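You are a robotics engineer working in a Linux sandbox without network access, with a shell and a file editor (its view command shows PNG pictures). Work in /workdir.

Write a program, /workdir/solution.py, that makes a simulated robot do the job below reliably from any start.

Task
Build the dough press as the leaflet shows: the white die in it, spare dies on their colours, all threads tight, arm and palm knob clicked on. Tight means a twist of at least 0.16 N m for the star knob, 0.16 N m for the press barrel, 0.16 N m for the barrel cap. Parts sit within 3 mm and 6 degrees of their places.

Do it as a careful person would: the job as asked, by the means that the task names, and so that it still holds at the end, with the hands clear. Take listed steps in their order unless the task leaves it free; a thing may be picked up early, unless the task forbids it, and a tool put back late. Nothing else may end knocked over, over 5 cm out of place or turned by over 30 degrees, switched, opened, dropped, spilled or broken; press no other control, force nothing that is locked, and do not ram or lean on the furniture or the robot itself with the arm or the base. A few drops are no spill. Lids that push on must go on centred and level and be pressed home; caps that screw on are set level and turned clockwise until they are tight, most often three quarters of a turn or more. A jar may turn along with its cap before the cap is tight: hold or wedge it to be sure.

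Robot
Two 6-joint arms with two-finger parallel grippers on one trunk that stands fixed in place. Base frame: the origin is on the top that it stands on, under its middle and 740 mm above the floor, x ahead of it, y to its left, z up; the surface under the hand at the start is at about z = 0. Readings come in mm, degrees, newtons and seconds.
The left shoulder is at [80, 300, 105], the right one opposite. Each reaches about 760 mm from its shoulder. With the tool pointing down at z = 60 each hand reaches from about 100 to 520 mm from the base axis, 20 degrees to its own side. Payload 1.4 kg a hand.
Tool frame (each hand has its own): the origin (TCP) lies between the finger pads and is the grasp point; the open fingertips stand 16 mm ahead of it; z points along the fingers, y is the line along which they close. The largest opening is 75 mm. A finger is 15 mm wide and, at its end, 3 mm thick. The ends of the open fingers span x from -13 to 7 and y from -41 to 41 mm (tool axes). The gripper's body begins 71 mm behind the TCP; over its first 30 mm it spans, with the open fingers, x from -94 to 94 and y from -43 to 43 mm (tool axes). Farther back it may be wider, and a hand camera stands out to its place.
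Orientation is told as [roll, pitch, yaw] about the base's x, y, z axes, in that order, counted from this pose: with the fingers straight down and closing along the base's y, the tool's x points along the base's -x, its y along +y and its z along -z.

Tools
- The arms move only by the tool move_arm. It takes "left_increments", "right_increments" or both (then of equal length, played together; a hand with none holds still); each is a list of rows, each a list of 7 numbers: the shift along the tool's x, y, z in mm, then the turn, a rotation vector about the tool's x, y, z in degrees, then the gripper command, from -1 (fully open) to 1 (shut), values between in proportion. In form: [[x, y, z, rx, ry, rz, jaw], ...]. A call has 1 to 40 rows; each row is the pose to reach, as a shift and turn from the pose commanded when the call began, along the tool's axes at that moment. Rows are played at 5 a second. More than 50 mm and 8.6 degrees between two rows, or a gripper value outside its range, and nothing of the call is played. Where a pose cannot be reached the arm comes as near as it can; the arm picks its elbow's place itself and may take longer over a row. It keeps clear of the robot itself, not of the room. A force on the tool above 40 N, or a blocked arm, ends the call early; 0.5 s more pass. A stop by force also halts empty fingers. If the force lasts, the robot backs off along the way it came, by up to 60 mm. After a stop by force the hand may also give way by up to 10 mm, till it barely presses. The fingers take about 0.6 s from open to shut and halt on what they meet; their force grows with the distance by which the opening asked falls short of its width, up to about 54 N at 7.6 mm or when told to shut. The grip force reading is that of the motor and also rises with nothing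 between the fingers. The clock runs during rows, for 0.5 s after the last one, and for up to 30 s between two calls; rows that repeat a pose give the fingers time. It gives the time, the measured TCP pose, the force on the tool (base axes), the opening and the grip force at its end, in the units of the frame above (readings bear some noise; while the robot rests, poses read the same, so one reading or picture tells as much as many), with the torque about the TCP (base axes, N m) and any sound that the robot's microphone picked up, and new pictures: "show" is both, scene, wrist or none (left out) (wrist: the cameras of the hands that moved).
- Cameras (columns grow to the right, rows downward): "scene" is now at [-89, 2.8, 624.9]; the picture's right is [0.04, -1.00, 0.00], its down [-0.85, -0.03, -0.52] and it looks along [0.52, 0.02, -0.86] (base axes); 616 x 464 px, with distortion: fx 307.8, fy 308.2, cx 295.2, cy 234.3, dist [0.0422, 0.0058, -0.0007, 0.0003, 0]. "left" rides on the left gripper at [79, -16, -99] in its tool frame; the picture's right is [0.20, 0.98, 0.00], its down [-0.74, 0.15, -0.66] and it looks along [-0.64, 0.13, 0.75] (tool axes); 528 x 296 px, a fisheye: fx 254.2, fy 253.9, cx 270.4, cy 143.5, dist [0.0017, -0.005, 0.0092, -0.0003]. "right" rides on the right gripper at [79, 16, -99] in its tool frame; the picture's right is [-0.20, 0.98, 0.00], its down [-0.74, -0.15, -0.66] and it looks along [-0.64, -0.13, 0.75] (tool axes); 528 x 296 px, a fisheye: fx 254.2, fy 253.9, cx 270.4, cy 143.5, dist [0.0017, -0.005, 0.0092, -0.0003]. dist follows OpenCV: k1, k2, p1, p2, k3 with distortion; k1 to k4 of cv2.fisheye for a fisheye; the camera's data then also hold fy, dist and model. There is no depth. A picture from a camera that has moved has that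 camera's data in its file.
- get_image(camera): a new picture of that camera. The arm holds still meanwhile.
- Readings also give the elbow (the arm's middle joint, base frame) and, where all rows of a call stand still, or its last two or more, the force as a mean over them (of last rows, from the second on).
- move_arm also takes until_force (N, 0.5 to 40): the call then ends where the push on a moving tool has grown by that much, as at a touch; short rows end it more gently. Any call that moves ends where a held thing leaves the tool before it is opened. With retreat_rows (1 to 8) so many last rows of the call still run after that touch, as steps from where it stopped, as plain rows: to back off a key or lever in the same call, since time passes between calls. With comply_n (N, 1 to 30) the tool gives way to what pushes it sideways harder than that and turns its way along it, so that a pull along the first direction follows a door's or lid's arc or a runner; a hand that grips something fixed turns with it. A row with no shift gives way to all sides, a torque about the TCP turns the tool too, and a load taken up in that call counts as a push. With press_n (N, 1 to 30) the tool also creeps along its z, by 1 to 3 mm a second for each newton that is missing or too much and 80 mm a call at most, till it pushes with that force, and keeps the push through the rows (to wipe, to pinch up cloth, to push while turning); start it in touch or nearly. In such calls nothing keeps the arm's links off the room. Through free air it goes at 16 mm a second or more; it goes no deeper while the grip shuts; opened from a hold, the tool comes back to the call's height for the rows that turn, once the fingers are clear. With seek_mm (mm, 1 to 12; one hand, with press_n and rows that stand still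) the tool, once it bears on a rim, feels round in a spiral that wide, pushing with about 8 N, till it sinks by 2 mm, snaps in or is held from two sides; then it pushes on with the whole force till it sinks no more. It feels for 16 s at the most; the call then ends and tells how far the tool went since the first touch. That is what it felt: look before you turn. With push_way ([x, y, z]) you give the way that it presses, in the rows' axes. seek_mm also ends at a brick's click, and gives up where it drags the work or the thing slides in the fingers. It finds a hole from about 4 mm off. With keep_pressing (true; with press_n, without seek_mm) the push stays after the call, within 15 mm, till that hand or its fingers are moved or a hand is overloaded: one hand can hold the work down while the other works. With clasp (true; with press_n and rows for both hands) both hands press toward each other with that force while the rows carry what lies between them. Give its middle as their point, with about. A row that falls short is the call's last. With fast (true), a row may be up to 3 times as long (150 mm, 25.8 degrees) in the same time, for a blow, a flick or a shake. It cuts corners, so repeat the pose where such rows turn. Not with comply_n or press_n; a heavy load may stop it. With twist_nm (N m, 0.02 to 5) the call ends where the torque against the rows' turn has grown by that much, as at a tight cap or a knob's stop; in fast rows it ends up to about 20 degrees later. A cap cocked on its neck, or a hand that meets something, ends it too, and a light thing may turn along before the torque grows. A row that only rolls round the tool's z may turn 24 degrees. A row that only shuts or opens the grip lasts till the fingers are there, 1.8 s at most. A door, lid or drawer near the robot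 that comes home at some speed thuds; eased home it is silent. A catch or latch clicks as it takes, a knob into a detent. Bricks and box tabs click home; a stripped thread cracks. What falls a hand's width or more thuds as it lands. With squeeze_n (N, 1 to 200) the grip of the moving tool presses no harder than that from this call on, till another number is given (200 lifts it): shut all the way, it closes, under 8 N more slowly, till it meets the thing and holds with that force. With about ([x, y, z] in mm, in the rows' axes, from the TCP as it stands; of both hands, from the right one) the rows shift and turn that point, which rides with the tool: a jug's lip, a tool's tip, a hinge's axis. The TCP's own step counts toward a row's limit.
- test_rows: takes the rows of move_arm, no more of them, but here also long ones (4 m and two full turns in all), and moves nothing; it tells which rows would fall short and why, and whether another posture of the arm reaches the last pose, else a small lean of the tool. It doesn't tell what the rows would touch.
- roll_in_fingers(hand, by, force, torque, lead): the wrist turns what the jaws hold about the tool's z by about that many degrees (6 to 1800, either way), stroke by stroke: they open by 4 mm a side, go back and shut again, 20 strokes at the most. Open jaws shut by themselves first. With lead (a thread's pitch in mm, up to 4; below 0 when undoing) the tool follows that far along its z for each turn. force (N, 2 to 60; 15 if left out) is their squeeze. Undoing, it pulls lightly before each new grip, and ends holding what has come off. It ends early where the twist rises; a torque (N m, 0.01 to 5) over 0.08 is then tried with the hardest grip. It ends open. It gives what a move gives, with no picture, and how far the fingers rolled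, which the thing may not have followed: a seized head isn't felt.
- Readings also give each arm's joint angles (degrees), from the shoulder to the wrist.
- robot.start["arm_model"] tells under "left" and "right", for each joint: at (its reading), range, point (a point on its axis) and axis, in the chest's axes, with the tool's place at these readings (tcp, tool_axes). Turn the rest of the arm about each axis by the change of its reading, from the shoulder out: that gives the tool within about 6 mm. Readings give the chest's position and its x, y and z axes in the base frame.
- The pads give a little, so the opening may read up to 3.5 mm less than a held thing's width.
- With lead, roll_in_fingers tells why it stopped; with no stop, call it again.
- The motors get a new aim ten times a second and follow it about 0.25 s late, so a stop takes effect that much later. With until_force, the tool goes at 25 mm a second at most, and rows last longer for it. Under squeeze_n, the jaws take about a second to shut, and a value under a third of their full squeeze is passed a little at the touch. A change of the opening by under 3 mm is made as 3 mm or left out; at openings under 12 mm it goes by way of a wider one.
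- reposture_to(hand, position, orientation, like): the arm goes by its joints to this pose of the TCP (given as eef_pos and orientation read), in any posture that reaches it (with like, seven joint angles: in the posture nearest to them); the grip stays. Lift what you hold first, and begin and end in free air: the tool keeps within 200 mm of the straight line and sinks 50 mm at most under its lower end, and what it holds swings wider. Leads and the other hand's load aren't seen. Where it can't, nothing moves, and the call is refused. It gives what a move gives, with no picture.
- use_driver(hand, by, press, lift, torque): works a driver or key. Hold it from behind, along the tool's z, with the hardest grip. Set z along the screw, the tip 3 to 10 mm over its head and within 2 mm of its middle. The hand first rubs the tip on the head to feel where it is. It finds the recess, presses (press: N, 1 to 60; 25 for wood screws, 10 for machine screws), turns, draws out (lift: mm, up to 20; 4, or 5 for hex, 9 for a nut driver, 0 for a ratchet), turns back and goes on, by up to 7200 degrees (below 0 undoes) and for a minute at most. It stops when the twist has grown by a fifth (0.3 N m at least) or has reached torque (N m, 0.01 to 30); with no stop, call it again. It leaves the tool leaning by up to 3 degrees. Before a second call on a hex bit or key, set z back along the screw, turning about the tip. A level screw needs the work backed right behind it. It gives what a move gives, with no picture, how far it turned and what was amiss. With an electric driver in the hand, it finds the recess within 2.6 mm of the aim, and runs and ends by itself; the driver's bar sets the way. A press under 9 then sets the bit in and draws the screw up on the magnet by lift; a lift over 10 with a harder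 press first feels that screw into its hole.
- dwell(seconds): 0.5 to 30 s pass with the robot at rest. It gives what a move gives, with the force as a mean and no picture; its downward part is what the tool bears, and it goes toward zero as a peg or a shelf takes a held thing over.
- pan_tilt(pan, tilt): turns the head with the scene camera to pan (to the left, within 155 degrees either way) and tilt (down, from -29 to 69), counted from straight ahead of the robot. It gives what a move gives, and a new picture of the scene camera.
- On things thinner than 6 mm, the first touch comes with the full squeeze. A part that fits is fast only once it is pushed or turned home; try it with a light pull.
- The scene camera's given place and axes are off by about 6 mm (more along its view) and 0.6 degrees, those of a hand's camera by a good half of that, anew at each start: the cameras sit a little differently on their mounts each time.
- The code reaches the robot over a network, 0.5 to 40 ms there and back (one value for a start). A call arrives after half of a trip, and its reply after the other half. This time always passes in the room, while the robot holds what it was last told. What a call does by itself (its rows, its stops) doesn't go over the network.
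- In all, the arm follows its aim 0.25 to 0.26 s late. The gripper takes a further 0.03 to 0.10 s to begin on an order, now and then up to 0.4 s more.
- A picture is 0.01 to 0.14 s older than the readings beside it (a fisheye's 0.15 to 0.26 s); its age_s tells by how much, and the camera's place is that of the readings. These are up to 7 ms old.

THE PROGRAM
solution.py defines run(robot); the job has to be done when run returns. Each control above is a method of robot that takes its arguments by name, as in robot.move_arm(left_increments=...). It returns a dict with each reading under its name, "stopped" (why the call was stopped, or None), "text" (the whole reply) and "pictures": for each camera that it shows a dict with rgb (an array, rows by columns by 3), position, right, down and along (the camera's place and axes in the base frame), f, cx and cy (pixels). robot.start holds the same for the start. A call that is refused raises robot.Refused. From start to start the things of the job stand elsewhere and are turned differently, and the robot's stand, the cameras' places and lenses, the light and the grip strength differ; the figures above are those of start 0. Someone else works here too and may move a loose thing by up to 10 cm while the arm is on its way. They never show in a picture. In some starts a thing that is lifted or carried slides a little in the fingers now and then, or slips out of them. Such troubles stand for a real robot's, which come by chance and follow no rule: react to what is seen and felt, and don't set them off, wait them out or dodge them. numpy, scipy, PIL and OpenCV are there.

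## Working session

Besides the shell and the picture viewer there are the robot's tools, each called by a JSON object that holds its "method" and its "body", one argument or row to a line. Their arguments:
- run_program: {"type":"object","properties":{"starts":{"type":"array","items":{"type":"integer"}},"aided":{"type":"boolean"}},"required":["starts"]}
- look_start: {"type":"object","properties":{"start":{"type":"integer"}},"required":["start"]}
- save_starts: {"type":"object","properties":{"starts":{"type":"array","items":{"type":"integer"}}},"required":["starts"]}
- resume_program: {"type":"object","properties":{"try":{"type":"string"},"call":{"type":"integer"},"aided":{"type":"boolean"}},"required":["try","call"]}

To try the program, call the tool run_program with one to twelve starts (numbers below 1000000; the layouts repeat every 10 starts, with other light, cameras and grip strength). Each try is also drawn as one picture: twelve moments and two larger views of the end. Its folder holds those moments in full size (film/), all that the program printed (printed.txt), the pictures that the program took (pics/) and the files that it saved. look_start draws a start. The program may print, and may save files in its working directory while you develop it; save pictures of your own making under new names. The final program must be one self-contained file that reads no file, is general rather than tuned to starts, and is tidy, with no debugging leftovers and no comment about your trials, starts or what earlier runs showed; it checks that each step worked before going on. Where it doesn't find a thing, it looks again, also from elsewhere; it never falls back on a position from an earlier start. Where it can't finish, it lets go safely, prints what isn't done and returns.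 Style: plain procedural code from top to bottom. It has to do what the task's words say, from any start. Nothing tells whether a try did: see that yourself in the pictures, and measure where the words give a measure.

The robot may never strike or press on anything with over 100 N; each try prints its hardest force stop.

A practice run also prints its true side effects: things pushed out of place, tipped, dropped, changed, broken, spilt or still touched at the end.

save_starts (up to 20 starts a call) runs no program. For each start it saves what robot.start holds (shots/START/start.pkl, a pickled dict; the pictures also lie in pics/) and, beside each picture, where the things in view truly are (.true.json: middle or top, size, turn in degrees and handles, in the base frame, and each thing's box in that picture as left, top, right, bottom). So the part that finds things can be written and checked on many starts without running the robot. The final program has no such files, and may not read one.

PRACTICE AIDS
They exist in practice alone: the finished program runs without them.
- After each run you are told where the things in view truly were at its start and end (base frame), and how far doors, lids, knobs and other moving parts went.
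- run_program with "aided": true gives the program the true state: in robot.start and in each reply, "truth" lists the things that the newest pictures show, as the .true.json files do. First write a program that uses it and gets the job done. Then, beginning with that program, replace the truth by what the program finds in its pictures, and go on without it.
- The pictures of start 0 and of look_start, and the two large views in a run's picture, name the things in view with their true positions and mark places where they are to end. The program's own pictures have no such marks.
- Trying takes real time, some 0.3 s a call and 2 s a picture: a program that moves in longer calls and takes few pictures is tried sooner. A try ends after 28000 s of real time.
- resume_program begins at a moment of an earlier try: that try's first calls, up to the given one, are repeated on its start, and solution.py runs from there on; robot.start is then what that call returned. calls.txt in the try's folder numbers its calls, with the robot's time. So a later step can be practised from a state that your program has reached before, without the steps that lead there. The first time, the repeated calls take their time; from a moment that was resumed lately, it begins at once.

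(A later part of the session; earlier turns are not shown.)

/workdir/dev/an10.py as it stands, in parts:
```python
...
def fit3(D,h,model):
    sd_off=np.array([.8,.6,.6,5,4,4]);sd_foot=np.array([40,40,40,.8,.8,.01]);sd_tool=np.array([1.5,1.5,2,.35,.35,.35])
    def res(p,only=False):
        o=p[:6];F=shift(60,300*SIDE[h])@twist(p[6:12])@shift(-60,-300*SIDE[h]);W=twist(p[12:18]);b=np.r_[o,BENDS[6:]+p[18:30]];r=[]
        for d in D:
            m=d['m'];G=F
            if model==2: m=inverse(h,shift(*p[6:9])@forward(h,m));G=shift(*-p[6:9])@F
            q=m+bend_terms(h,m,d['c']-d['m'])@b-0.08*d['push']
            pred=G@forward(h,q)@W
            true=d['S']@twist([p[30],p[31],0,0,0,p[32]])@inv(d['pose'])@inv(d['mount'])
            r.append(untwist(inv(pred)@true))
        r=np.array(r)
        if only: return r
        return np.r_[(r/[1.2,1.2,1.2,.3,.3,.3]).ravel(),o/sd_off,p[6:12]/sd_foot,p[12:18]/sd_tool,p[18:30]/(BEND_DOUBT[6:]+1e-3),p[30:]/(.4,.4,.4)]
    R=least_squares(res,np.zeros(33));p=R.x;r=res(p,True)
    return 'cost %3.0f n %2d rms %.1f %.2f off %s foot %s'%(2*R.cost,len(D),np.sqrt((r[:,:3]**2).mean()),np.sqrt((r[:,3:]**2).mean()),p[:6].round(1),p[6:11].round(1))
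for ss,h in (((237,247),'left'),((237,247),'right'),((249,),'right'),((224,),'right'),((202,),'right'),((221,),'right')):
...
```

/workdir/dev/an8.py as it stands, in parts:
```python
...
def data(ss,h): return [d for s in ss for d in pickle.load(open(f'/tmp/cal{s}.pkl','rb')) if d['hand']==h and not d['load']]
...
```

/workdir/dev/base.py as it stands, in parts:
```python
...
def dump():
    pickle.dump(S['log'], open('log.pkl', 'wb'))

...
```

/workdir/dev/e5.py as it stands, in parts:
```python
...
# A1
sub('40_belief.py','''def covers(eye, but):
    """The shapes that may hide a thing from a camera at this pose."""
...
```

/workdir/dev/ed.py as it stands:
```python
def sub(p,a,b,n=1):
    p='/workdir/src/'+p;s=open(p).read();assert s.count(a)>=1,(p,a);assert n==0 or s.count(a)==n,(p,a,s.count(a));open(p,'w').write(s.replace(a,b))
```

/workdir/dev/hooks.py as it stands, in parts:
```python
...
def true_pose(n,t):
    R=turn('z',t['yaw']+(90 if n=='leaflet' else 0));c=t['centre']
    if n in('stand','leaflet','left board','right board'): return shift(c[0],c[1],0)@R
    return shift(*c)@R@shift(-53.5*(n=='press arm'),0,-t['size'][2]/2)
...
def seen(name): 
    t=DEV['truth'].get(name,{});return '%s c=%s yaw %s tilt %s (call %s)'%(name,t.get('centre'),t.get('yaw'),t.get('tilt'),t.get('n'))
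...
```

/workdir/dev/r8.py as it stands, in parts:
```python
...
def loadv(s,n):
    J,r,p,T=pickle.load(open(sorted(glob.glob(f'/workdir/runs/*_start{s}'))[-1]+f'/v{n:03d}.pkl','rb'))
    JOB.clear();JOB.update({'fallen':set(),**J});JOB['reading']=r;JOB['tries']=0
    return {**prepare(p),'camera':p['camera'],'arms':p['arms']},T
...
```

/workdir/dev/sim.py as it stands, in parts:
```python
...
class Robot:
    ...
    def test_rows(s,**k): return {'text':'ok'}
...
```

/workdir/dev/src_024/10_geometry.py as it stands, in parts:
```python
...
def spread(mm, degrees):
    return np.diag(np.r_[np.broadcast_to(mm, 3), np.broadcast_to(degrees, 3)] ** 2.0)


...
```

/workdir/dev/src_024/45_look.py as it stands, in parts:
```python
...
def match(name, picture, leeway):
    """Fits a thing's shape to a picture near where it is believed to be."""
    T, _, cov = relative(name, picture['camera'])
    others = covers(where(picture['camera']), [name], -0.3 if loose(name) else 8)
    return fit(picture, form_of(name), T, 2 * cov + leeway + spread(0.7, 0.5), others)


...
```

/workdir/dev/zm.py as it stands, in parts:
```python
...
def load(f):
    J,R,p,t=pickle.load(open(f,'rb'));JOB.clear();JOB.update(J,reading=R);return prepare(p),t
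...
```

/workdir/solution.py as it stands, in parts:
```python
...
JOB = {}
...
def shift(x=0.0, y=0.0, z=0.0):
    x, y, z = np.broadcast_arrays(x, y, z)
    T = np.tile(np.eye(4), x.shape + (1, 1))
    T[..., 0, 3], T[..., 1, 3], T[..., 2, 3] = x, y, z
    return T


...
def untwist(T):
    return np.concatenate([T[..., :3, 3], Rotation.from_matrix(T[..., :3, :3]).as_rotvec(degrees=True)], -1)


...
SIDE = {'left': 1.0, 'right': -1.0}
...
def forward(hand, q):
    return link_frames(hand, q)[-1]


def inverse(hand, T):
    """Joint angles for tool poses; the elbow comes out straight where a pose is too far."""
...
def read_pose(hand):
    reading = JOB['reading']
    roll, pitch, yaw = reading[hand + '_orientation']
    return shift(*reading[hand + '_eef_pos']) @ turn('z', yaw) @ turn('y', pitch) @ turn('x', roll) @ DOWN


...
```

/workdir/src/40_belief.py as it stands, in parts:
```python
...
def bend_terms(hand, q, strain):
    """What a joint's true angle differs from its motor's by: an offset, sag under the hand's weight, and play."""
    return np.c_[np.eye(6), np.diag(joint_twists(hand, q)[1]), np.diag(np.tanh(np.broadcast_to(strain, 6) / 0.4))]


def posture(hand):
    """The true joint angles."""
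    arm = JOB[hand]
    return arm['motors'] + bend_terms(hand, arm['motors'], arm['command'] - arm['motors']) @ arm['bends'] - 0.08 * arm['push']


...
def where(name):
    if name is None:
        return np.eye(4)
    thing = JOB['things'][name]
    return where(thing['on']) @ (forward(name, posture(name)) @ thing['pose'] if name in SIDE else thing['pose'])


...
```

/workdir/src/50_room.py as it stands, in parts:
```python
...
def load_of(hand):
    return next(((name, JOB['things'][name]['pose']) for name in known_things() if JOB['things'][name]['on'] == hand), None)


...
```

```bash
cd /workdir/dev; grep -n "spot stand\|TROUBLE\|>> calib" ../runs/023_start237/log.txt | head -40 | cut -c1-200; cat > q.py <<'E'
from an8 import *
for d in data((237,247),'left'): print(d['n'],d['m'].round(0),d['S'][:2,3])
E
python3 q.py
```

```text
11:[5 10s] spot stand scene True m 0.77 n 863 s 1.5 d [-1.6  0.5 -0.5  0.   0.   0. ] err [-0.4 -0.2 -0.1] tilt 0/0
14:[6 26s] spot stand scene True m 0.78 n 864 s 0.5 d [-0.5  0.1  0.1 -0.1  0.  -0. ] err [ 0.7 -0.5 -0. ] tilt 0/0
16:[6 26s] >> calibrate right
20:[8 33s] spot stand right True m 0.83 n 835 s 6.6 d [13.7 -5.1  1.3 -7.3 -2.8 -4.2] err [2.5 1.8 0. ] tilt 0/0
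25:[10 37s] spot stand right True m 0.79 n 804 s 8.1 d [-0.7 -5.2 -4.4 -0.7  2.2  0.2] err [ 6.7 -2.6 -0. ] tilt 0/0
28:[10 37s] >> calibrate left
33:[13 46s] spot stand left  True m 0.81 n 816 s 16.9 d [-47.5 -18.7 -30.9  -7.7   6.8   0.5] err [ 9.3 -2.2  0.1] tilt 0/0
38:[15 48s] spot stand left  True m 0.81 n 514 s 14.1 d [ 4.6 -3.8 11.2  0.5 -1.  -0.1] err [11.7 -5.2  0.2] tilt 0/0
65:[25 68s] TROUBLE ('cleaning pin',) the cleaning pin slipped out of the fingers
80:[30 74s] spot stand scene True m 0.78 n 862 s 7.0 d [-0.9  0.1  0.1 -0.   0.   0. ] err [10.1 -4.6  0.3] tilt 0/0
83:[31 79s] spot stand scene True m 0.78 n 861 s 4.4 d [ 0.3 -0.4  0.3 -0.   0.   0. ] err [ 9.5 -4.9  0.3] tilt 0/0
101:[41 95s] TROUBLE ('cleaning pin',) missed the cleaning pin
116:[46 103s] spot stand scene True m 0.78 n 850 s 3.5 d [-0.4  0.   0.1 -0.  -0.  -0. ] err [ 8.6 -4.6  0.3] tilt 0/0
118:[47 106s] spot stand scene True m 0.80 n 852 s 2.6 d [ 0.2 -0.2  0.1 -0.   0.   0. ] err [ 8.1 -4.8  0.3] tilt 0/0
146:[61 137s] TROUBLE ('cleaning pin',) missed the cleaning pin
161:[66 145s] spot stand scene True m 0.78 n 849 s 1.1 d [-0.2  0.   0.1 -0.   0.   0. ] err [ 7.9 -3.4  0.3] tilt 0/0
163:[67 148s] spot stand scene True m 0.79 n 851 s 3.9 d [ 0.3 -0.1  0.1 -0.   0.  -0. ] err [ 7.4 -3.7  0.3] tilt 0/0
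206:[91 211s] TROUBLE ('star knob',) the star knob slipped out of the fingers
221:[96 217s] spot stand scene True m 0.77 n 850 s 1.7 d [-0.1 -0.   0.1 -0.  -0.  -0. ] err [ 8.5 -2.8  0.3] tilt 0/0
225:[97 247s] spot stand scene True m 0.79 n 852 s 4.4 d [ 0.2 -0.1  0.1 -0.   0.  -0. ] err [ 8.2 -3.   0.3] tilt 0/0
253:[112 305s] spot stand left  False m 0.72 n 250 s 24.7 d [-0. -0. -0. -0.  0.  0.] err [ 8.9 -3.5  0.3] tilt 0/0
255:[113 305s] spot stand right True m 0.73 n 109 s 3.1 d [ 1.6 -1.6 -2.7 -0.4 -0.4 -0.1] err [ 9.  -3.2  0.3] tilt 0/0
284:[124 336s] spot stand scene True m 0.77 n 850 s 2.0 d [-0.1 -0.   0.1 -0.  -0.  -0. ] err [ 9.5 -3.3  0.4] tilt 0/0
287:[125 345s] spot stand scene True m 0.79 n 851 s 4.0 d [ 0.2 -0.1  0.1 -0.   0.   0. ] err [ 9.2 -3.4  0.4] tilt 0/0
294:[127 350s] TROUBLE ('plunger',) found no grip for the plunger
308:[131 366s] spot stand scene True m 0.78 n 849 s 2.1 d [-0.1 -0.   0.1 -0.  -0.  -0. ] err [ 8.9 -3.4  0.4] tilt 0/0
310:[132 369s] spot stand scene True m 0.79 n 851 s 4.2 d [ 0.1 -0.1  0.1 -0.   0.  -0. ] err [ 8.6 -3.5  0.4] tilt 0/0
318:[134 374s] TROUBLE ('plunger',) found no grip for the plunger
332:[138 390s] spot stand scene True m 0.78 n 850 s 1.5 d [-0.1 -0.   0.  -0.  -0.  -0. ] err [ 8.4 -3.5  0.4] tilt 0/0
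334:[139 393s] spot stand scene True m 0.79 n 851 s 3.2 d [ 0.1 -0.1  0.1 -0.   0.   0. ] err [ 8.2 -3.6  0.4] tilt 0/0
341:[141 398s] TROUBLE ('plunger',) found no grip for the plunger
355:[145 414s] spot stand scene True m 0.77 n 850 s 1.3 d [-0.1 -0.   0.  -0.  -0.   0. ] err [ 8.  -3.6  0.4] tilt 0/0
357:[146 417s] spot stand scene True m 0.79 n 851 s 3.8 d [ 0.1 -0.1  0.1  0.   0.   0. ] err [ 7.7 -3.7  0.4] tilt 0/0
371:[150 430s] spot stand scene True m 0.78 n 849 s 1.5 d [-0.1 -0.   0.  -0.  -0.   0. ] err [ 7.6 -3.7  0.4] tilt 0/0
374:[151 434s] spot stand scene True m 0.79 n 851 s 2.7 d [ 0.1 -0.1  0.  -0.   0.  -0. ] err [ 7.4 -3.7  0.4] tilt 0/0
391:[158 456s] spot stand scene True m 0.77 n 850 s 1.2 d [-0.1 -0.   0.  -0.  -0.  -0. ] err [ 7.3 -3.4  0.5] tilt 0/0
394:[159 460s] spot stand scene True m 0.80 n 851 s 14.2 d [ 0.9 -0.3 -0.2 -0.  -0.  -0. ] err [ 5.9 -3.1  0.5] tilt 0/0
397:[160 464s] spot stand scene True m 0.78 n 853 s 0.8 d [ 0. -0.  0. -0.  0. -0.] err [ 5.9 -3.1  0.5] tilt 0/0
403:[162 469s] spot stand right True m 0.71 n 82 s 2.5 d [ 1.   3.7 -0.5  0.1 -0.1 -0.3] err [ 6.  -3.2  0.5] tilt 0/0
408:[164 472s] spot stand right True m 0.79 n 481 s 4.0 d [-1.2 -1.   3.  -0.6  0.3  0.1] err [ 6.  -2.6  0.5] tilt 0/0
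13 [ 38. -39. 128.  77.  90.  22.] [212.  98.]
15 [ 58.  11. 104.  72. 101. 103.] [212.  98.]
49 [ 25. -37. 137.  70.  94. -72.] [212.  98.]
148 [ 94.  24.  93.  51. 124.  59.] [212.  97.]
14 [ 27. -21. 118.  80.  85.  48.] [212.  98.]
16 [ 58.  13. 102.  72. 100. 101.] [212.  98.]
```

```bash
cd /workdir/dev; cat > q.py <<'E'
from r8 import *
D=[]
for s in (237,247):
    last=None
    for f in sorted(glob.glob(sorted(glob.glob(f'/workdir/runs/*_start{s}'))[-1]+'/v*.pkl')):
        n=int(f[-7:-4]);J,r,p,T=pickle.load(open(f,'rb'));h=p['camera'].split()[0]
        if h!='left' or 'stand' not in T or n==0: continue
        if last is not None and norm(last-J[h]['motors'])<10: continue
        pic,T=loadv(s,n);seen=match('stand',pic,spread(8,3))
        if seen: print(s,n,J[h]['motors'].round(0),'%.2f %d'%(seen['match'],seen['amount']),load_of(h) and load_of(h)[0])
        if seen and seen['match']>.68 and seen['amount']>100:
            last=J[h]['motors'];S=true_pose('stand',T['stand'])
            D.append(dict(n=n,hand=h,m=J[h]['motors'],c=J[h]['command'],push=J[h]['push'],pose=seen['pose'],info=seen['information'],S=S,mount=J['things'][h+' camera']['pose'],load=None))
pickle.dump(D,open('/tmp/cal7.pkl','wb'))
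E
OMP_NUM_THREADS=1 python3 q.py; sed -i 's/^for ss,h in .*/for ss,h in (((7,),"left"),):/' an10.py; sed -i "s/    return 'cost/    print(r.round(1))\n    return 'cost/" an10.py; OMP_NUM_THREADS=1 python3 an10.py
```

```text
237 13 [ 38. -39. 128.  77.  90.  22.] 0.81 816 None
237 15 [ 58.  11. 104.  72. 101. 103.] 0.81 514 None
237 17 [ -3. -28. 132.  79.  95.  28.] 0.77 115 None
237 19 [ -1. -27. 131.  74.  92.  15.] 0.77 198 None
237 33 [-16.  -7. 124.  77.  68.   5.] 0.78 196 None
237 35 [ -2.  22. 105.  81.  71.  -6.] 0.64 246 None
237 49 [ 25. -37. 137.  70.  94. -72.] 0.71 329 None
237 51 [-34. -22. 141.  68.  61.  32.] 0.74 13 None
237 53 [-26.  -7. 130.  74.  53.  20.] 0.80 124 None
237 55 [  2.  20. 107.  77.  75.   3.] 0.60 186 None
237 104 [56. 35. 75. 59. 88. -2.] 0.80 15 None
237 112 [ 31. -14. 110.  73.  93.  10.] 0.73 250 star knob
237 148 [ 94.  24.  93.  51. 124.  59.] 0.72 325 None
237 328 [ -7. -32. 116.  76.  27. -16.] 0.80 82 None
237 373 [-30.  38.  78.  68.  57.  92.] 0.89 15 None
247 14 [ 27. -21. 118.  80.  85.  48.] 0.80 487 None
247 16 [ 58.  13. 102.  72. 100. 101.] 0.81 593 None
[[ 0.8 -2.  -1.6  1.7  0.1  0.3]
 [-1.2  0.4 -0.9  0.2 -0.2  0.1]
 [ 0.8  0.7  1.4 -0.2 -0.  -0.1]
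 [ 0.   1.   0.4 -0.5  0.2 -0.3]
 [-0.4  0.6  0.2 -0.8  0.1  0.2]
 [-0.   0.5  0.4 -0.2 -0.3 -0.4]
 [-0.7  0.2  1.7 -0.4 -0.1  0.3]
 [-0.4 -1.2 -0.7  0.1  0.1  0.1]
 [ 0.9  1.4  1.8 -0.7  0.1  0.2]
 [ 0.4 -1.7 -1.3  0.5  0.2 -0.3]
 [-1.  -0.  -1.1  0.1 -0.3 -0.1]]
(7,) left 1 cost 105 n 11 rms 1.0 0.42 off [ 0.3 -0.4  0.  -9.6  2.1 -0.1] foot [-40.3  -4.4   3.3  -0.4  -0.1]
[[-2.1  2.2 -2.2  0.6 -0.3  0.8]
 [-0.4  0.8 -0.2 -0.1 -0.1 -0. ]
 [ 1.6  0.2  1.   0.   0.1 -0.1]
 [ 0.8  0.2  0.2 -0.2  0.3 -0.3]
 [ 0.  -0.3  1.4 -0.2 -0.1  0.1]
 [ 1.2 -0.2 -0.8 -0.1  0.1 -0.2]
 [-0.1 -0.2  2.   0.3 -0.2  0.3]
 [-1.  -1.   0.2  0.   0.2  0.1]
 [ 0.6 -1.8 -0.1 -0.4  0.3 -0.1]
 [-0.7 -0.7 -0.9  0.1  0.1 -0.2]
 [ 0.1  0.5 -0.2 -0.1 -0.2 -0.2]]
(7,) left 2 cost  59 n 11 rms 1.0 0.25 off [ 0.8 -0.3 -0.2 -8.4  2.6  0. ] foot [-33.   -2.8   0.7  -0.3  -0.8]
```

```bash
cd /workdir/dev; cat build.py; ls x*.py f1.py; cat f1.py; cat > x8.py <<'E'
def run(robot):
    JOB.update(robot=robot, reading=robot.start)
    for hand in SIDE:
        T0=read_pose(hand);out=[]
        base=forward(hand,[0,65,45,70,90,0])
        for dx in range(0,100,8):
            T=shift(dx)@base
            r=robot.test_rows(**{hand+'_increments':[list(untwist(inv(T0)@T))+[-1]]})
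            out.append((dx,round(inverse(hand,T)[2]),'short' in r['text'] or 'reach' in r['text'],r['text'][:70] if dx in(0,96) else ''))
        print(hand,out);out=[]
        for j in (100,105,110,115,120,125):
            T=forward(hand,[70,0,110,70,90,j])
            rows=[list(untwist(inv(T0)@forward(hand,[70*k,0,110,70,90,j*k])))+[-1] for k in (.5,1)]
            out.append((j,robot.test_rows(**{hand+'_increments':rows})['text'][:60]))
        print(hand,out)
E
python3 build.py x8.py; tail -5 ../solution.py
```

```text
"""build.py final | build.py exp.py [snapshot.pkl]"""
import glob,sys,base64,zlib,pickle
s=''.join(open(f).read() for f in sorted(glob.glob('/workdir/src/*.py'))).rstrip()+'\n'
if sys.argv[1]!='final':
    s+=open('/workdir/dev/hooks.py').read()
    if len(sys.argv)>2:
        b=base64.b64encode(zlib.compress(open(sys.argv[2],'rb').read())).decode()
        s+=f"import base64,zlib\ndef restore(robot):\n    JOB.update(pickle.loads(zlib.decompress(base64.b64decode('{b}'))),robot=robot,reading=robot.start);DEV['n']={int(sys.argv[2][-7:-4])}\n"
    s+=open(sys.argv[1]).read()
open('/workdir/solution.py','w').write(s);compile(s,'solution.py','exec');print(len(s.split('\n')),'lines')
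f1.py
x1.py
x2.py
x3.py
x4.py
x5.py
x6.py
x7.py
DEV['most']=5
run=guarded(run)
2090 lines
        for j in (100,105,110,115,120,125):
            T=forward(hand,[70,0,110,70,90,j])
            rows=[list(untwist(inv(T0)@forward(hand,[70*k,0,110,70,90,j*k])))+[-1] for k in (.5,1)]
            out.append((j,robot.test_rows(**{hand+'_increments':rows})['text'][:60]))
        print(hand,out)
```

{"method": "run_program", "body": {
  "starts": [247,249,248],
  "aided": true
}}

```text
start 247: the program ran to its end; ended at 1 s after 38 calls; force stops 0; side effects: none; picture: runs/025_start247/film.png
truly, at the start (base frame, mm): dough press stand middle [212.0, 98.0, 60.0], turned -86.0 degrees; green press die middle [298.0, 314.0, 14.0], turned -1.0 degrees; white press die middle [340.0, 379.0, 14.0], turned 180.0 degrees; red press die middle [259.0, 484.0, 14.0], turned 94.0 degrees; blue press die middle [369.0, 550.0, 6.0], turned -37.0 degrees; yellow press die middle [260.0, 379.0, 14.0], turned 180.0 degrees; steel drip cup middle [464.0, 396.0, 17.0], turned 133.0 degrees; cleaning pin middle [183.0, 297.0, 39.0], turned 180.0 degrees; press plunger middle [206.0, -102.0, 66.0], turned -106.0 degrees; press arm middle [355.0, -142.0, 18.0], turned 64.0 degrees; star knob middle [247.0, -309.0, 18.0], turned -160.0 degrees; press barrel middle [448.0, -379.0, 29.0], turned 121.0 degrees; barrel cap middle [90.0, -145.0, 8.0], turned -179.0 degrees; palm knob middle [157.0, -317.0, 25.0], turned -160.0 degrees; press parts board middle [260.0, -206.0, 4.0], turned -90.0 degrees; die board middle [260.0, 379.0, 15.0], turned -90.0 degrees
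truly, at the end (base frame, mm): dough press stand middle [212.0, 98.0, 60.0], turned -86.0 degrees; green press die middle [298.0, 314.0, 14.0], turned -1.0 degrees; white press die middle [340.0, 379.0, 14.0], turned 180.0 degrees; red press die middle [259.0, 484.0, 14.0], turned 94.0 degrees; blue press die middle [369.0, 550.0, 6.0], turned -37.0 degrees; yellow press die middle [260.0, 379.0, 14.0], turned 180.0 degrees; steel drip cup middle [464.0, 396.0, 17.0], turned 133.0 degrees; cleaning pin middle [183.0, 297.0, 39.0], turned 180.0 degrees; press plunger middle [206.0, -102.0, 66.0], turned -106.0 degrees; press arm middle [355.0, -142.0, 18.0], turned 64.0 degrees; star knob middle [247.0, -309.0, 18.0], turned -160.0 degrees; press barrel middle [448.0, -379.0, 29.0], turned 121.0 degrees; barrel cap middle [90.0, -145.0, 8.0], turned -179.0 degrees; palm knob middle [157.0, -317.0, 25.0], turned -160.0 degrees; press parts board middle [260.0, -206.0, 4.0], turned -90.0 degrees; die board middle [260.0, 379.0, 15.0], turned -90.0 degrees
left [(0, 45, True, 'every row is in reach'), (8, 38, True, ''), (16, 27, True, ''), (24, 14, True, ''), (32, 14, True, ''), (40, 14, True, ''), (48, 14, True, ''), (56, 14, True, ''), (64, 14, True, ''), (72, 14, True, ''), (80, 14, True, ''), (88, 14, True, ''), (96, 14, True, 'left hand would fall short: row 1 (row 1: joint 4 at its end (1 is at ')]
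left [(100, 'every row is in reach'), (105, 'every row is in reach'), (110, 'every row is in reach'), (115, 'every row is in reach'), (120, 'left hand would fall short: row 2 (row 2: joint 6 at its end'), (125, 'left hand would fall short: row 2 (row 2: joint 6 at its end')]
right [(0, 45, True, 'every row is in reach'), (8, 38, True, ''), (16, 27, True, ''), (24, 14, True, ''), (32, 14, True, ''), (40, 14, True, ''), (48, 14, True, ''), (56, 14, True, ''), (64, 14, True, ''), (72, 14, True, ''), (80, 14, True, ''), (88, 14, True, ''), (96, 14, True, 'right hand would fall short: row 1 (row 1: joint 4 at its end (1 is at')]
right [(100, 'every row is in reach'), (105, 'every row is in reach'), (110, 'every row is in reach'), (115, 'every row is in reach'), (120, 'right hand would fall short: row 2 (row 2: joint 6 at its en'), (125, 'right hand would fall short: row 2 (row 2: joint 6 at its en')]

start 249: the program ran to its end; ended at 0 s after 38 calls; force stops 0; side effects: none; picture: runs/025_start249/film.png
truly, at the start (base frame, mm): dough press stand middle [295.0, 87.0, 60.0], turned -90.0 degrees; green press die middle [395.0, 380.0, 14.0], turned 148.0 degrees; white press die middle [484.0, 347.0, 6.0], turned -8.0 degrees; red press die middle [380.0, 262.0, 14.0], turned 87.0 degrees; blue press die middle [573.0, 349.0, 6.0], turned -129.0 degrees; yellow press die middle [310.0, 379.0, 14.0], turned -180.0 degrees; steel drip cup middle [380.0, 534.0, 17.0], turned -20.0 degrees; cleaning pin middle [233.0, 297.0, 39.0], turned -180.0 degrees; press plunger middle [205.0, -330.0, 66.0], turned -153.0 degrees; press arm middle [424.0, -163.0, 18.0], turned -84.0 degrees; star knob middle [138.0, -15.0, 10.0], turned -107.0 degrees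; press barrel middle [201.0, -110.0, 36.0], turned 118.0 degrees; barrel cap middle [426.0, -8.0, 8.0], turned 98.0 degrees; palm knob middle [495.0, -372.0, 17.0], turned 77.0 degrees; die board middle [310.0, 379.0, 15.0], turned -90.0 degrees; press parts board middle [315.0, -206.0, 4.0], turned -87.0 degrees
truly, at the end (base frame, mm): dough press stand middle [295.0, 87.0, 60.0], turned -90.0 degrees; green press die middle [395.0, 380.0, 14.0], turned 148.0 degrees; white press die middle [484.0, 347.0, 6.0], turned -8.0 degrees; red press die middle [380.0, 262.0, 14.0], turned 87.0 degrees; blue press die middle [573.0, 349.0, 6.0], turned -129.0 degrees; yellow press die middle [310.0, 379.0, 14.0], turned -180.0 degrees; steel drip cup middle [380.0, 534.0, 17.0], turned -20.0 degrees; cleaning pin middle [233.0, 297.0, 39.0], turned -180.0 degrees; press plunger middle [205.0, -330.0, 66.0], turned -153.0 degrees; press arm middle [424.0, -163.0, 18.0], turned -84.0 degrees; star knob middle [138.0, -15.0, 10.0], turned -107.0 degrees; press barrel middle [201.0, -110.0, 36.0], turned 118.0 degrees; barrel cap middle [426.0, -8.0, 8.0], turned 98.0 degrees; palm knob middle [495.0, -372.0, 17.0], turned 77.0 degrees; die board middle [310.0, 379.0, 15.0], turned -90.0 degrees; press parts board middle [315.0, -206.0, 4.0], turned -87.0 degrees
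left [(0, 45, True, 'every row is in reach'), (8, 38, True, ''), (16, 27, True, ''), (24, 14, True, ''), (32, 14, True, ''), (40, 14, True, ''), (48, 14, True, ''), (56, 14, True, ''), (64, 14, True, ''), (72, 14, True, ''), (80, 14, True, ''), (88, 14, True, ''), (96, 14, True, 'left hand would fall short: row 1 (row 1: joint 4 at its end (1 is at ')]
left [(100, 'every row is in reach'), (105, 'every row is in reach'), (110, 'every row is in reach'), (115, 'every row is in reach'), (120, 'left hand would fall short: row 2 (row 2: joint 6 at its end'), (125, 'left hand would fall short: row 2 (row 2: joint 6 at its end')]
right [(0, 45, True, 'every row is in reach'), (8, 38, True, ''), (16, 27, True, ''), (24, 14, True, ''), (32, 14, True, ''), (40, 14, True, ''), (48, 14, True, ''), (56, 14, True, ''), (64, 14, True, ''), (72, 14, True, ''), (80, 14, True, ''), (88, 14, True, ''), (96, 14, True, 'right hand would fall short: row 1 (row 1: joint 4 at its end (1 is at')]
right [(100, 'every row is in reach'), (105, 'every row is in reach'), (110, 'every row is in reach'), (115, 'every row is in reach'), (120, 'right hand would fall short: row 2 (row 2: joint 6 at its en'), (125, 'right hand would fall short: row 2 (row 2: joint 6 at its en')]

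start 248: the program ran to its end; ended at 1 s after 38 calls; force stops 0; side effects: none; picture: runs/025_start248/film.png
truly, at the start (base frame, mm): dough press stand middle [225.0, 99.0, 60.0], turned -89.0 degrees; green press die middle [536.0, 373.0, 7.0], turned -10.0 degrees; white press die middle [425.0, 395.0, 6.0], turned 105.0 degrees; red press die middle [413.0, 569.0, 6.0], turned -165.0 degrees; blue press die middle [237.0, 564.0, 6.0], turned -79.0 degrees; yellow press die middle [260.0, 379.0, 14.0], turned 180.0 degrees; steel drip cup middle [180.0, 439.0, 25.0], turned 180.0 degrees; cleaning pin middle [183.0, 297.0, 39.0], turned 180.0 degrees; press plunger middle [302.0, -404.0, 58.0], turned -141.0 degrees; press arm middle [427.0, -177.0, 16.0], turned 3.0 degrees; star knob middle [420.0, -269.0, 13.0], turned 124.0 degrees; press barrel middle [298.0, -143.0, 37.0], turned -65.0 degrees; barrel cap middle [131.0, -150.0, 13.0], turned -69.0 degrees; palm knob middle [372.0, -18.0, 17.0], turned 97.0 degrees; press parts board middle [281.0, -206.0, 4.0], turned -88.0 degrees; die board middle [260.0, 379.0, 15.0], turned -90.0 degrees
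truly, at the end (base frame, mm): dough press stand middle [225.0, 99.0, 60.0], turned -89.0 degrees; green press die middle [536.0, 373.0, 7.0], turned -10.0 degrees; white press die middle [425.0, 395.0, 6.0], turned 105.0 degrees; red press die middle [413.0, 569.0, 6.0], turned -165.0 degrees; blue press die middle [237.0, 564.0, 6.0], turned -79.0 degrees; yellow press die middle [260.0, 379.0, 14.0], turned 180.0 degrees; steel drip cup middle [180.0, 439.0, 25.0], turned 180.0 degrees; cleaning pin middle [183.0, 297.0, 39.0], turned 180.0 degrees; press plunger middle [302.0, -404.0, 58.0], turned -141.0 degrees; press arm middle [427.0, -177.0, 16.0], turned 3.0 degrees; star knob middle [420.0, -269.0, 13.0], turned 124.0 degrees; press barrel middle [298.0, -143.0, 37.0], turned -65.0 degrees; barrel cap middle [131.0, -150.0, 13.0], turned -69.0 degrees; palm knob middle [372.0, -18.0, 17.0], turned 97.0 degrees; press parts board middle [281.0, -206.0, 4.0], turned -88.0 degrees; die board middle [260.0, 379.0, 15.0], turned -90.0 degrees
left [(0, 45, True, 'every row is in reach'), (8, 38, True, ''), (16, 27, True, ''), (24, 14, True, ''), (32, 14, True, ''), (40, 14, True, ''), (48, 14, True, ''), (56, 14, True, ''), (64, 14, True, ''), (72, 14, True, ''), (80, 14, True, ''), (88, 14, True, ''), (96, 14, True, 'left hand would fall short: row 1 (row 1: joint 4 at its end (1 is at ')]
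left [(100, 'every row is in reach'), (105, 'every row is in reach'), (110, 'every row is in reach'), (115, 'every row is in reach'), (120, 'left hand would fall short: row 2 (row 2: joint 6 at its end'), (125, 'left hand would fall short: row 2 (row 2: joint 6 at its end')]
right [(0, 45, True, 'every row is in reach'), (8, 38, True, ''), (16, 27, True, ''), (24, 14, True, ''), (32, 14, True, ''), (40, 14, True, ''), (48, 14, True, ''), (56, 14, True, ''), (64, 14, True, ''), (72, 14, True, ''), (80, 14, True, ''), (88, 14, True, ''), (96, 14, True, 'right hand would fall short: row 1 (row 1: joint 4 at its end (1 is at')]
right [(100, 'every row is in reach'), (105, 'every row is in reach'), (110, 'every row is in reach'), (115, 'every row is in reach'), (120, 'right hand would fall short: row 2 (row 2: joint 6 at its en'), (125, 'right hand would fall short: row 2 (row 2: joint 6 at its en')]
```

```bash
cd /workdir/dev; cat > x8.py <<'E'
def run(robot):
    JOB.update(robot=robot, reading=robot.start)
    for hand in SIDE:
        T0=read_pose(hand)
        base=forward(hand,[0,65,45,70,90,0])
        for dx in range(-24,100,4):
            T=shift(dx)@base
            r=robot.test_rows(**{hand+'_increments':[list(untwist(inv(T0)@T))+[-1]]})
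            if 'fall short' in r['text']: print(hand,dx,inverse(hand,T).round(),r['text'][:200]);break
E
python3 build.py x8.py
```

```text
2084 lines
```

{"method": "run_program", "body": {
  "starts": [247,249],
  "aided": true
}}

```text
start 247: the program ran to its end; ended at 1 s after 25 calls; force stops 0; side effects: none; picture: runs/026_start247/film.png
truly, at the start (base frame, mm): dough press stand middle [212.0, 98.0, 60.0], turned -86.0 degrees; green press die middle [298.0, 314.0, 14.0], turned -1.0 degrees; white press die middle [340.0, 379.0, 14.0], turned 180.0 degrees; red press die middle [259.0, 484.0, 14.0], turned 94.0 degrees; blue press die middle [369.0, 550.0, 6.0], turned -37.0 degrees; yellow press die middle [260.0, 379.0, 14.0], turned 180.0 degrees; steel drip cup middle [464.0, 396.0, 17.0], turned 133.0 degrees; cleaning pin middle [183.0, 297.0, 39.0], turned 180.0 degrees; press plunger middle [206.0, -102.0, 66.0], turned -106.0 degrees; press arm middle [355.0, -142.0, 18.0], turned 64.0 degrees; star knob middle [247.0, -309.0, 18.0], turned -160.0 degrees; press barrel middle [448.0, -379.0, 29.0], turned 121.0 degrees; barrel cap middle [90.0, -145.0, 8.0], turned -179.0 degrees; palm knob middle [157.0, -317.0, 25.0], turned -160.0 degrees; press parts board middle [260.0, -206.0, 4.0], turned -90.0 degrees; die board middle [260.0, 379.0, 15.0], turned -90.0 degrees
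truly, at the end (base frame, mm): dough press stand middle [212.0, 98.0, 60.0], turned -86.0 degrees; green press die middle [298.0, 314.0, 14.0], turned -1.0 degrees; white press die middle [340.0, 379.0, 14.0], turned 180.0 degrees; red press die middle [259.0, 484.0, 14.0], turned 94.0 degrees; blue press die middle [369.0, 550.0, 6.0], turned -37.0 degrees; yellow press die middle [260.0, 379.0, 14.0], turned 180.0 degrees; steel drip cup middle [464.0, 396.0, 17.0], turned 133.0 degrees; cleaning pin middle [183.0, 297.0, 39.0], turned 180.0 degrees; press plunger middle [206.0, -102.0, 66.0], turned -106.0 degrees; press arm middle [355.0, -142.0, 18.0], turned 64.0 degrees; star knob middle [247.0, -309.0, 18.0], turned -160.0 degrees; press barrel middle [448.0, -379.0, 29.0], turned 121.0 degrees; barrel cap middle [90.0, -145.0, 8.0], turned -179.0 degrees; palm knob middle [157.0, -317.0, 25.0], turned -160.0 degrees; press parts board middle [260.0, -206.0, 4.0], turned -90.0 degrees; die board middle [260.0, 379.0, 15.0], turned -90.0 degrees
left 20 [-0. 81. 14. 86. 90. -0.] left hand would fall short: row 1 (row 1: joint 4 at its end (1 is at the shoulder); short by 4.0 mm and 0.0 degrees; another posture of the arm reaches the last pose)
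right 24 [ 0. 81. 14. 86. 90.  0.] right hand would fall short: row 1 (row 1: the arm can't take that pose from this posture; short by 11.0 mm and 0.0 degrees; no clear posture reaches the last pose from here; it does with the tool tur

start 249: the program ran to its end; ended at 0 s after 25 calls; force stops 0; side effects: none; picture: runs/026_start249/film.png
truly, at the start (base frame, mm): dough press stand middle [295.0, 87.0, 60.0], turned -90.0 degrees; green press die middle [395.0, 380.0, 14.0], turned 148.0 degrees; white press die middle [484.0, 347.0, 6.0], turned -8.0 degrees; red press die middle [380.0, 262.0, 14.0], turned 87.0 degrees; blue press die middle [573.0, 349.0, 6.0], turned -129.0 degrees; yellow press die middle [310.0, 379.0, 14.0], turned -180.0 degrees; steel drip cup middle [380.0, 534.0, 17.0], turned -20.0 degrees; cleaning pin middle [233.0, 297.0, 39.0], turned -180.0 degrees; press plunger middle [205.0, -330.0, 66.0], turned -153.0 degrees; press arm middle [424.0, -163.0, 18.0], turned -84.0 degrees; star knob middle [138.0, -15.0, 10.0], turned -107.0 degrees; press barrel middle [201.0, -110.0, 36.0], turned 118.0 degrees; barrel cap middle [426.0, -8.0, 8.0], turned 98.0 degrees; palm knob middle [495.0, -372.0, 17.0], turned 77.0 degrees; die board middle [310.0, 379.0, 15.0], turned -90.0 degrees; press parts board middle [315.0, -206.0, 4.0], turned -87.0 degrees
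truly, at the end (base frame, mm): dough press stand middle [295.0, 87.0, 60.0], turned -90.0 degrees; green press die middle [395.0, 380.0, 14.0], turned 148.0 degrees; white press die middle [484.0, 347.0, 6.0], turned -8.0 degrees; red press die middle [380.0, 262.0, 14.0], turned 87.0 degrees; blue press die middle [573.0, 349.0, 6.0], turned -129.0 degrees; yellow press die middle [310.0, 379.0, 14.0], turned -180.0 degrees; steel drip cup middle [380.0, 534.0, 17.0], turned -20.0 degrees; cleaning pin middle [233.0, 297.0, 39.0], turned -180.0 degrees; press plunger middle [205.0, -330.0, 66.0], turned -153.0 degrees; press arm middle [424.0, -163.0, 18.0], turned -84.0 degrees; star knob middle [138.0, -15.0, 10.0], turned -107.0 degrees; press barrel middle [201.0, -110.0, 36.0], turned 118.0 degrees; barrel cap middle [426.0, -8.0, 8.0], turned 98.0 degrees; palm knob middle [495.0, -372.0, 17.0], turned 77.0 degrees; die board middle [310.0, 379.0, 15.0], turned -90.0 degrees; press parts board middle [315.0, -206.0, 4.0], turned -87.0 degrees
left 24 [-0. 81. 14. 86. 90. -0.] left hand would fall short: row 1 (row 1: joint 4 at its end (1 is at the shoulder); short by 10.0 mm and 0.0 degrees; no clear posture reaches the last pose from here; it does with the tool turned by
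right 20 [ 0. 81. 14. 86. 90.  0.] right hand would fall short: row 1 (row 1: joint 4 at its end (1 is at the shoulder); short by 4.0 mm and 0.0 degrees; another posture of the arm reaches the last pose)
```

```bash
cd /workdir/dev; cat > e1.py <<'E'
from ed import sub
sub('40_belief.py','''    """The true joint angles."""
    arm = JOB[hand]
    return arm['motors'] + bend_terms(hand, arm['motors'], arm['command'] - arm['motors']) @ arm['bends'] - 0.08 * arm['push']
''','''    """The true joint angles. The readings' origin is off too, which is told as a shift of the arm's foot."""
    arm, foot = JOB[hand], where(hand + ' foot')
    bends = bend_terms(hand, arm['motors'], arm['command'] - arm['motors']) @ arm['bends'] - 0.08 * arm['push']
    return inverse(hand, inv(foot) @ forward(hand, inverse(hand, foot @ forward(hand, arm['motors'])) + bends))
''')
E
python3 e1.py; OMP_NUM_THREADS=1 python3 r10.py 12 247 237 249 | cut -c1-150
```

```text
237 008 right True True m 0.83 s 2.1 [-0.  -0.2 -0.1 -3.7  1.1 -4.9] [-13.   6.  -5.] 0.5s
237 010 right True True m 0.79 s 1.8 [ 0.1  0.1 -0.1 -4.2  1.7 -4.9] [-16.   7.   1.] 0.5s
237 013 left True True m 0.81 s 5.3 [ 0.4 -0.6 -0.2 -8.7  2.3 -1. ] [-31.  -2.   2.] 0.6s
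237 015 left True True m 0.81 s 7.7 [ 1.4 -0.  -0.3 -9.2  2.1  0.4] [-32.   5.   1.] 0.5s
237 017 left False None m 0.27 s 2.8 [ 1.4 -0.  -0.3 -9.2  2.1  0.4] [-32.   5.   1.] 0.1s
237 019 left False None m 0.77 s 23.0 [ 1.4 -0.  -0.3 -9.2  2.1  0.4] [-32.   5.   1.] 0.2s
237 033 left True True m 0.78 s 17.7 [ 1.1 -0.5  0.7 -9.3  2.7 -0.1] [-32.  -1.   5.] 0.3s
```

```bash
cd /workdir/dev; mkdir -p ../runs/other; mv ../runs/025_* ../runs/026_* ../runs/other/; sed -n 28,40p ../runs/023_start237/log.txt | cut -c1-250; cat > q.py <<'E'
exec(open('an10.py').read().split('for ss,h in')[0])
D=data((7,),'left')
for m in (1,2): print(m,fit3(D[1:],'left',m))
print([(d['n'],d['m'].round(),(d['c']-d['m']).round(1)) for d in D])
E
OMP_NUM_THREADS=1 python3 q.py
```

```text
[10 37s] >> calibrate left
[11 42s]    move r 16 {'fast': True} [ 342.5 -303.2  516.9] e [ -2. -36.  95.  18.  89.   5.] F [-0.2, 1.7, 4.0] [0.07, 0.13, -0.03] op 75.0 
[11 42s] >> watch left . . . 260
[12 46s]    move l 14 {'fast': True} [141.1 212.  132.5] e [ 38. -39. 128.  77.  90.  22.] F [2.4, -0.7, 2.1] [0.01, -0.12, -0.01] op 75.0 
[12 46s] << watch left . . . 260 True
[13 46s] spot stand left  True m 0.81 n 816 s 16.9 d [-47.5 -18.7 -30.9  -7.7   6.8   0.5] err [ 9.3 -2.2  0.1] tilt 0/0
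[13 46s] spot left board left  True m 0.88 n 60 s 2.4 d [-0.3  2.1 -0.2 -0.1  0.1 -0.2] err [ 4.6 -3.3 -0.1] tilt 0/0
[13 46s] >> watch left . . left camera 200
[14 48s]    move l 9 {'fast': True} [198.   -1.1  85. ] e [ 58.  11. 104.  72. 101. 103.] F [-2.8, 4.8, -0.7] [-0.02, 0.08, -0.03] op 75.0 
[14 48s] << watch left . . left camera 200 True
[15 48s] spot stand left  True m 0.81 n 514 s 14.1 d [ 4.6 -3.8 11.2  0.5 -1.  -0.1] err [11.7 -5.2  0.2] tilt 0/0
[15 48s] spot left board left  True m 0.84 n 26 s 2.2 d [ 1.5  0.4 -0.8 -0.   0.1  0.1] 
[15 48s] << calibrate left 
[[-1.   0.4 -0.8  0.2 -0.1  0.2]
 [ 0.7  0.8  1.1 -0.  -0.1 -0. ]
 [ 0.   1.   0.2 -0.3  0.2 -0.2]
 [-0.3  0.5  0.1 -0.7  0.1  0.2]
 [-0.1  0.   0.  -0.  -0.5 -0.4]
 [-0.6  0.1  1.6 -0.3 -0.1  0.2]
 [-0.4 -1.4 -0.8  0.4  0.1  0.1]
 [ 1.1  0.7  1.5 -0.5  0.2  0.2]
 [ 0.5 -2.1 -1.8  0.7  0.3 -0.2]
 [-0.6  0.  -1.   0.2 -0.2 -0. ]]
1 cost  57 n 10 rms 0.9 0.29 off [ 0.3 -0.1  0.1 -9.6  2.1 -0. ] foot [-39.3  -4.7   2.8  -0.4  -0.3]
[[-0.6  0.8 -0.4 -0.  -0.1  0.1]
 [ 1.3  0.3  0.8  0.1  0.  -0.1]
 [ 0.5  0.4  0.  -0.1  0.2 -0.3]
 [-0.3 -0.3  1.3 -0.2  0.   0.2]
 [ 1.5  0.5 -1.1 -0.1 -0.  -0.1]
 [-0.3 -0.3  2.   0.3 -0.2  0.3]
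 [-1.3 -0.5 -0.1  0.1  0.1  0.2]
 [ 0.6 -1.6 -0.3 -0.3  0.3 -0.1]
 [-1.2 -0.2 -1.3  0.2  0.  -0.1]
 [-0.1  0.5 -0.4 -0.1 -0.2 -0.1]]
2 cost  34 n 10 rms 0.9 0.17 off [ 0.6 -0.1 -0.1 -8.6  2.5  0. ] foot [-34.   -3.1   1.6  -0.3  -0.9]
[(13, array([ 38., -39., 128.,  77.,  90.,  22.]), array([ 0.5, -0. ,  0.4,  0.9, -0.4,  1.7])), (15, array([ 58.,  11., 104.,  72., 101., 103.]), array([ 0. ,  1. , -1.3, -0.1,  0.7,  0.6])), (17, array([ -3., -28., 132.,  79.,  95.,  28.]), array([-1.3,  0.9,  0.6,  0.2,  0.7, -1.5])), (19, array([ -1., -27., 131.,  74.,  92.,  15.]), array([-0.9,  0. ,  0.6,  0.9, -0.6, -1.2])), (33, array([-16.,  -7., 124.,  77.,  68.,   5.]), array([-0.1,  0.9,  0.2,  0.7, -0.9,  0.6])), (49, array([ 25., -37., 137.,  70.,  94., -72.]), array([ 0.7, -0.4,  0.7,  1.1, -0.4, -0.2])), (53, array([-26.,  -7., 130.,  74.,  53.,  20.]), array([ 0.2,  0.8, -1.1,  0.9, -1.1, -0.8])), (112, array([ 31., -14., 110.,  73.,  93.,  10.]), array([-0. , -0.3, -0. ,  1.1,  0.8,  0.8])), (148, array([ 94.,  24.,  93.,  51., 124.,  59.]), array([-0.1,  0.8, -0.9,  0.9,  0.8,  0.5])), (14, array([ 27., -21., 118.,  80.,  85.,  48.]), array([ 0.5, -0.1,  1. ,  0.9, -0.6,  0.8])), (16, array([ 58.,  13., 102.,  72., 100., 101.]), array([ 0.6,  0.6, -0.5, -0.8,  0.8,  1.2]))]
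```

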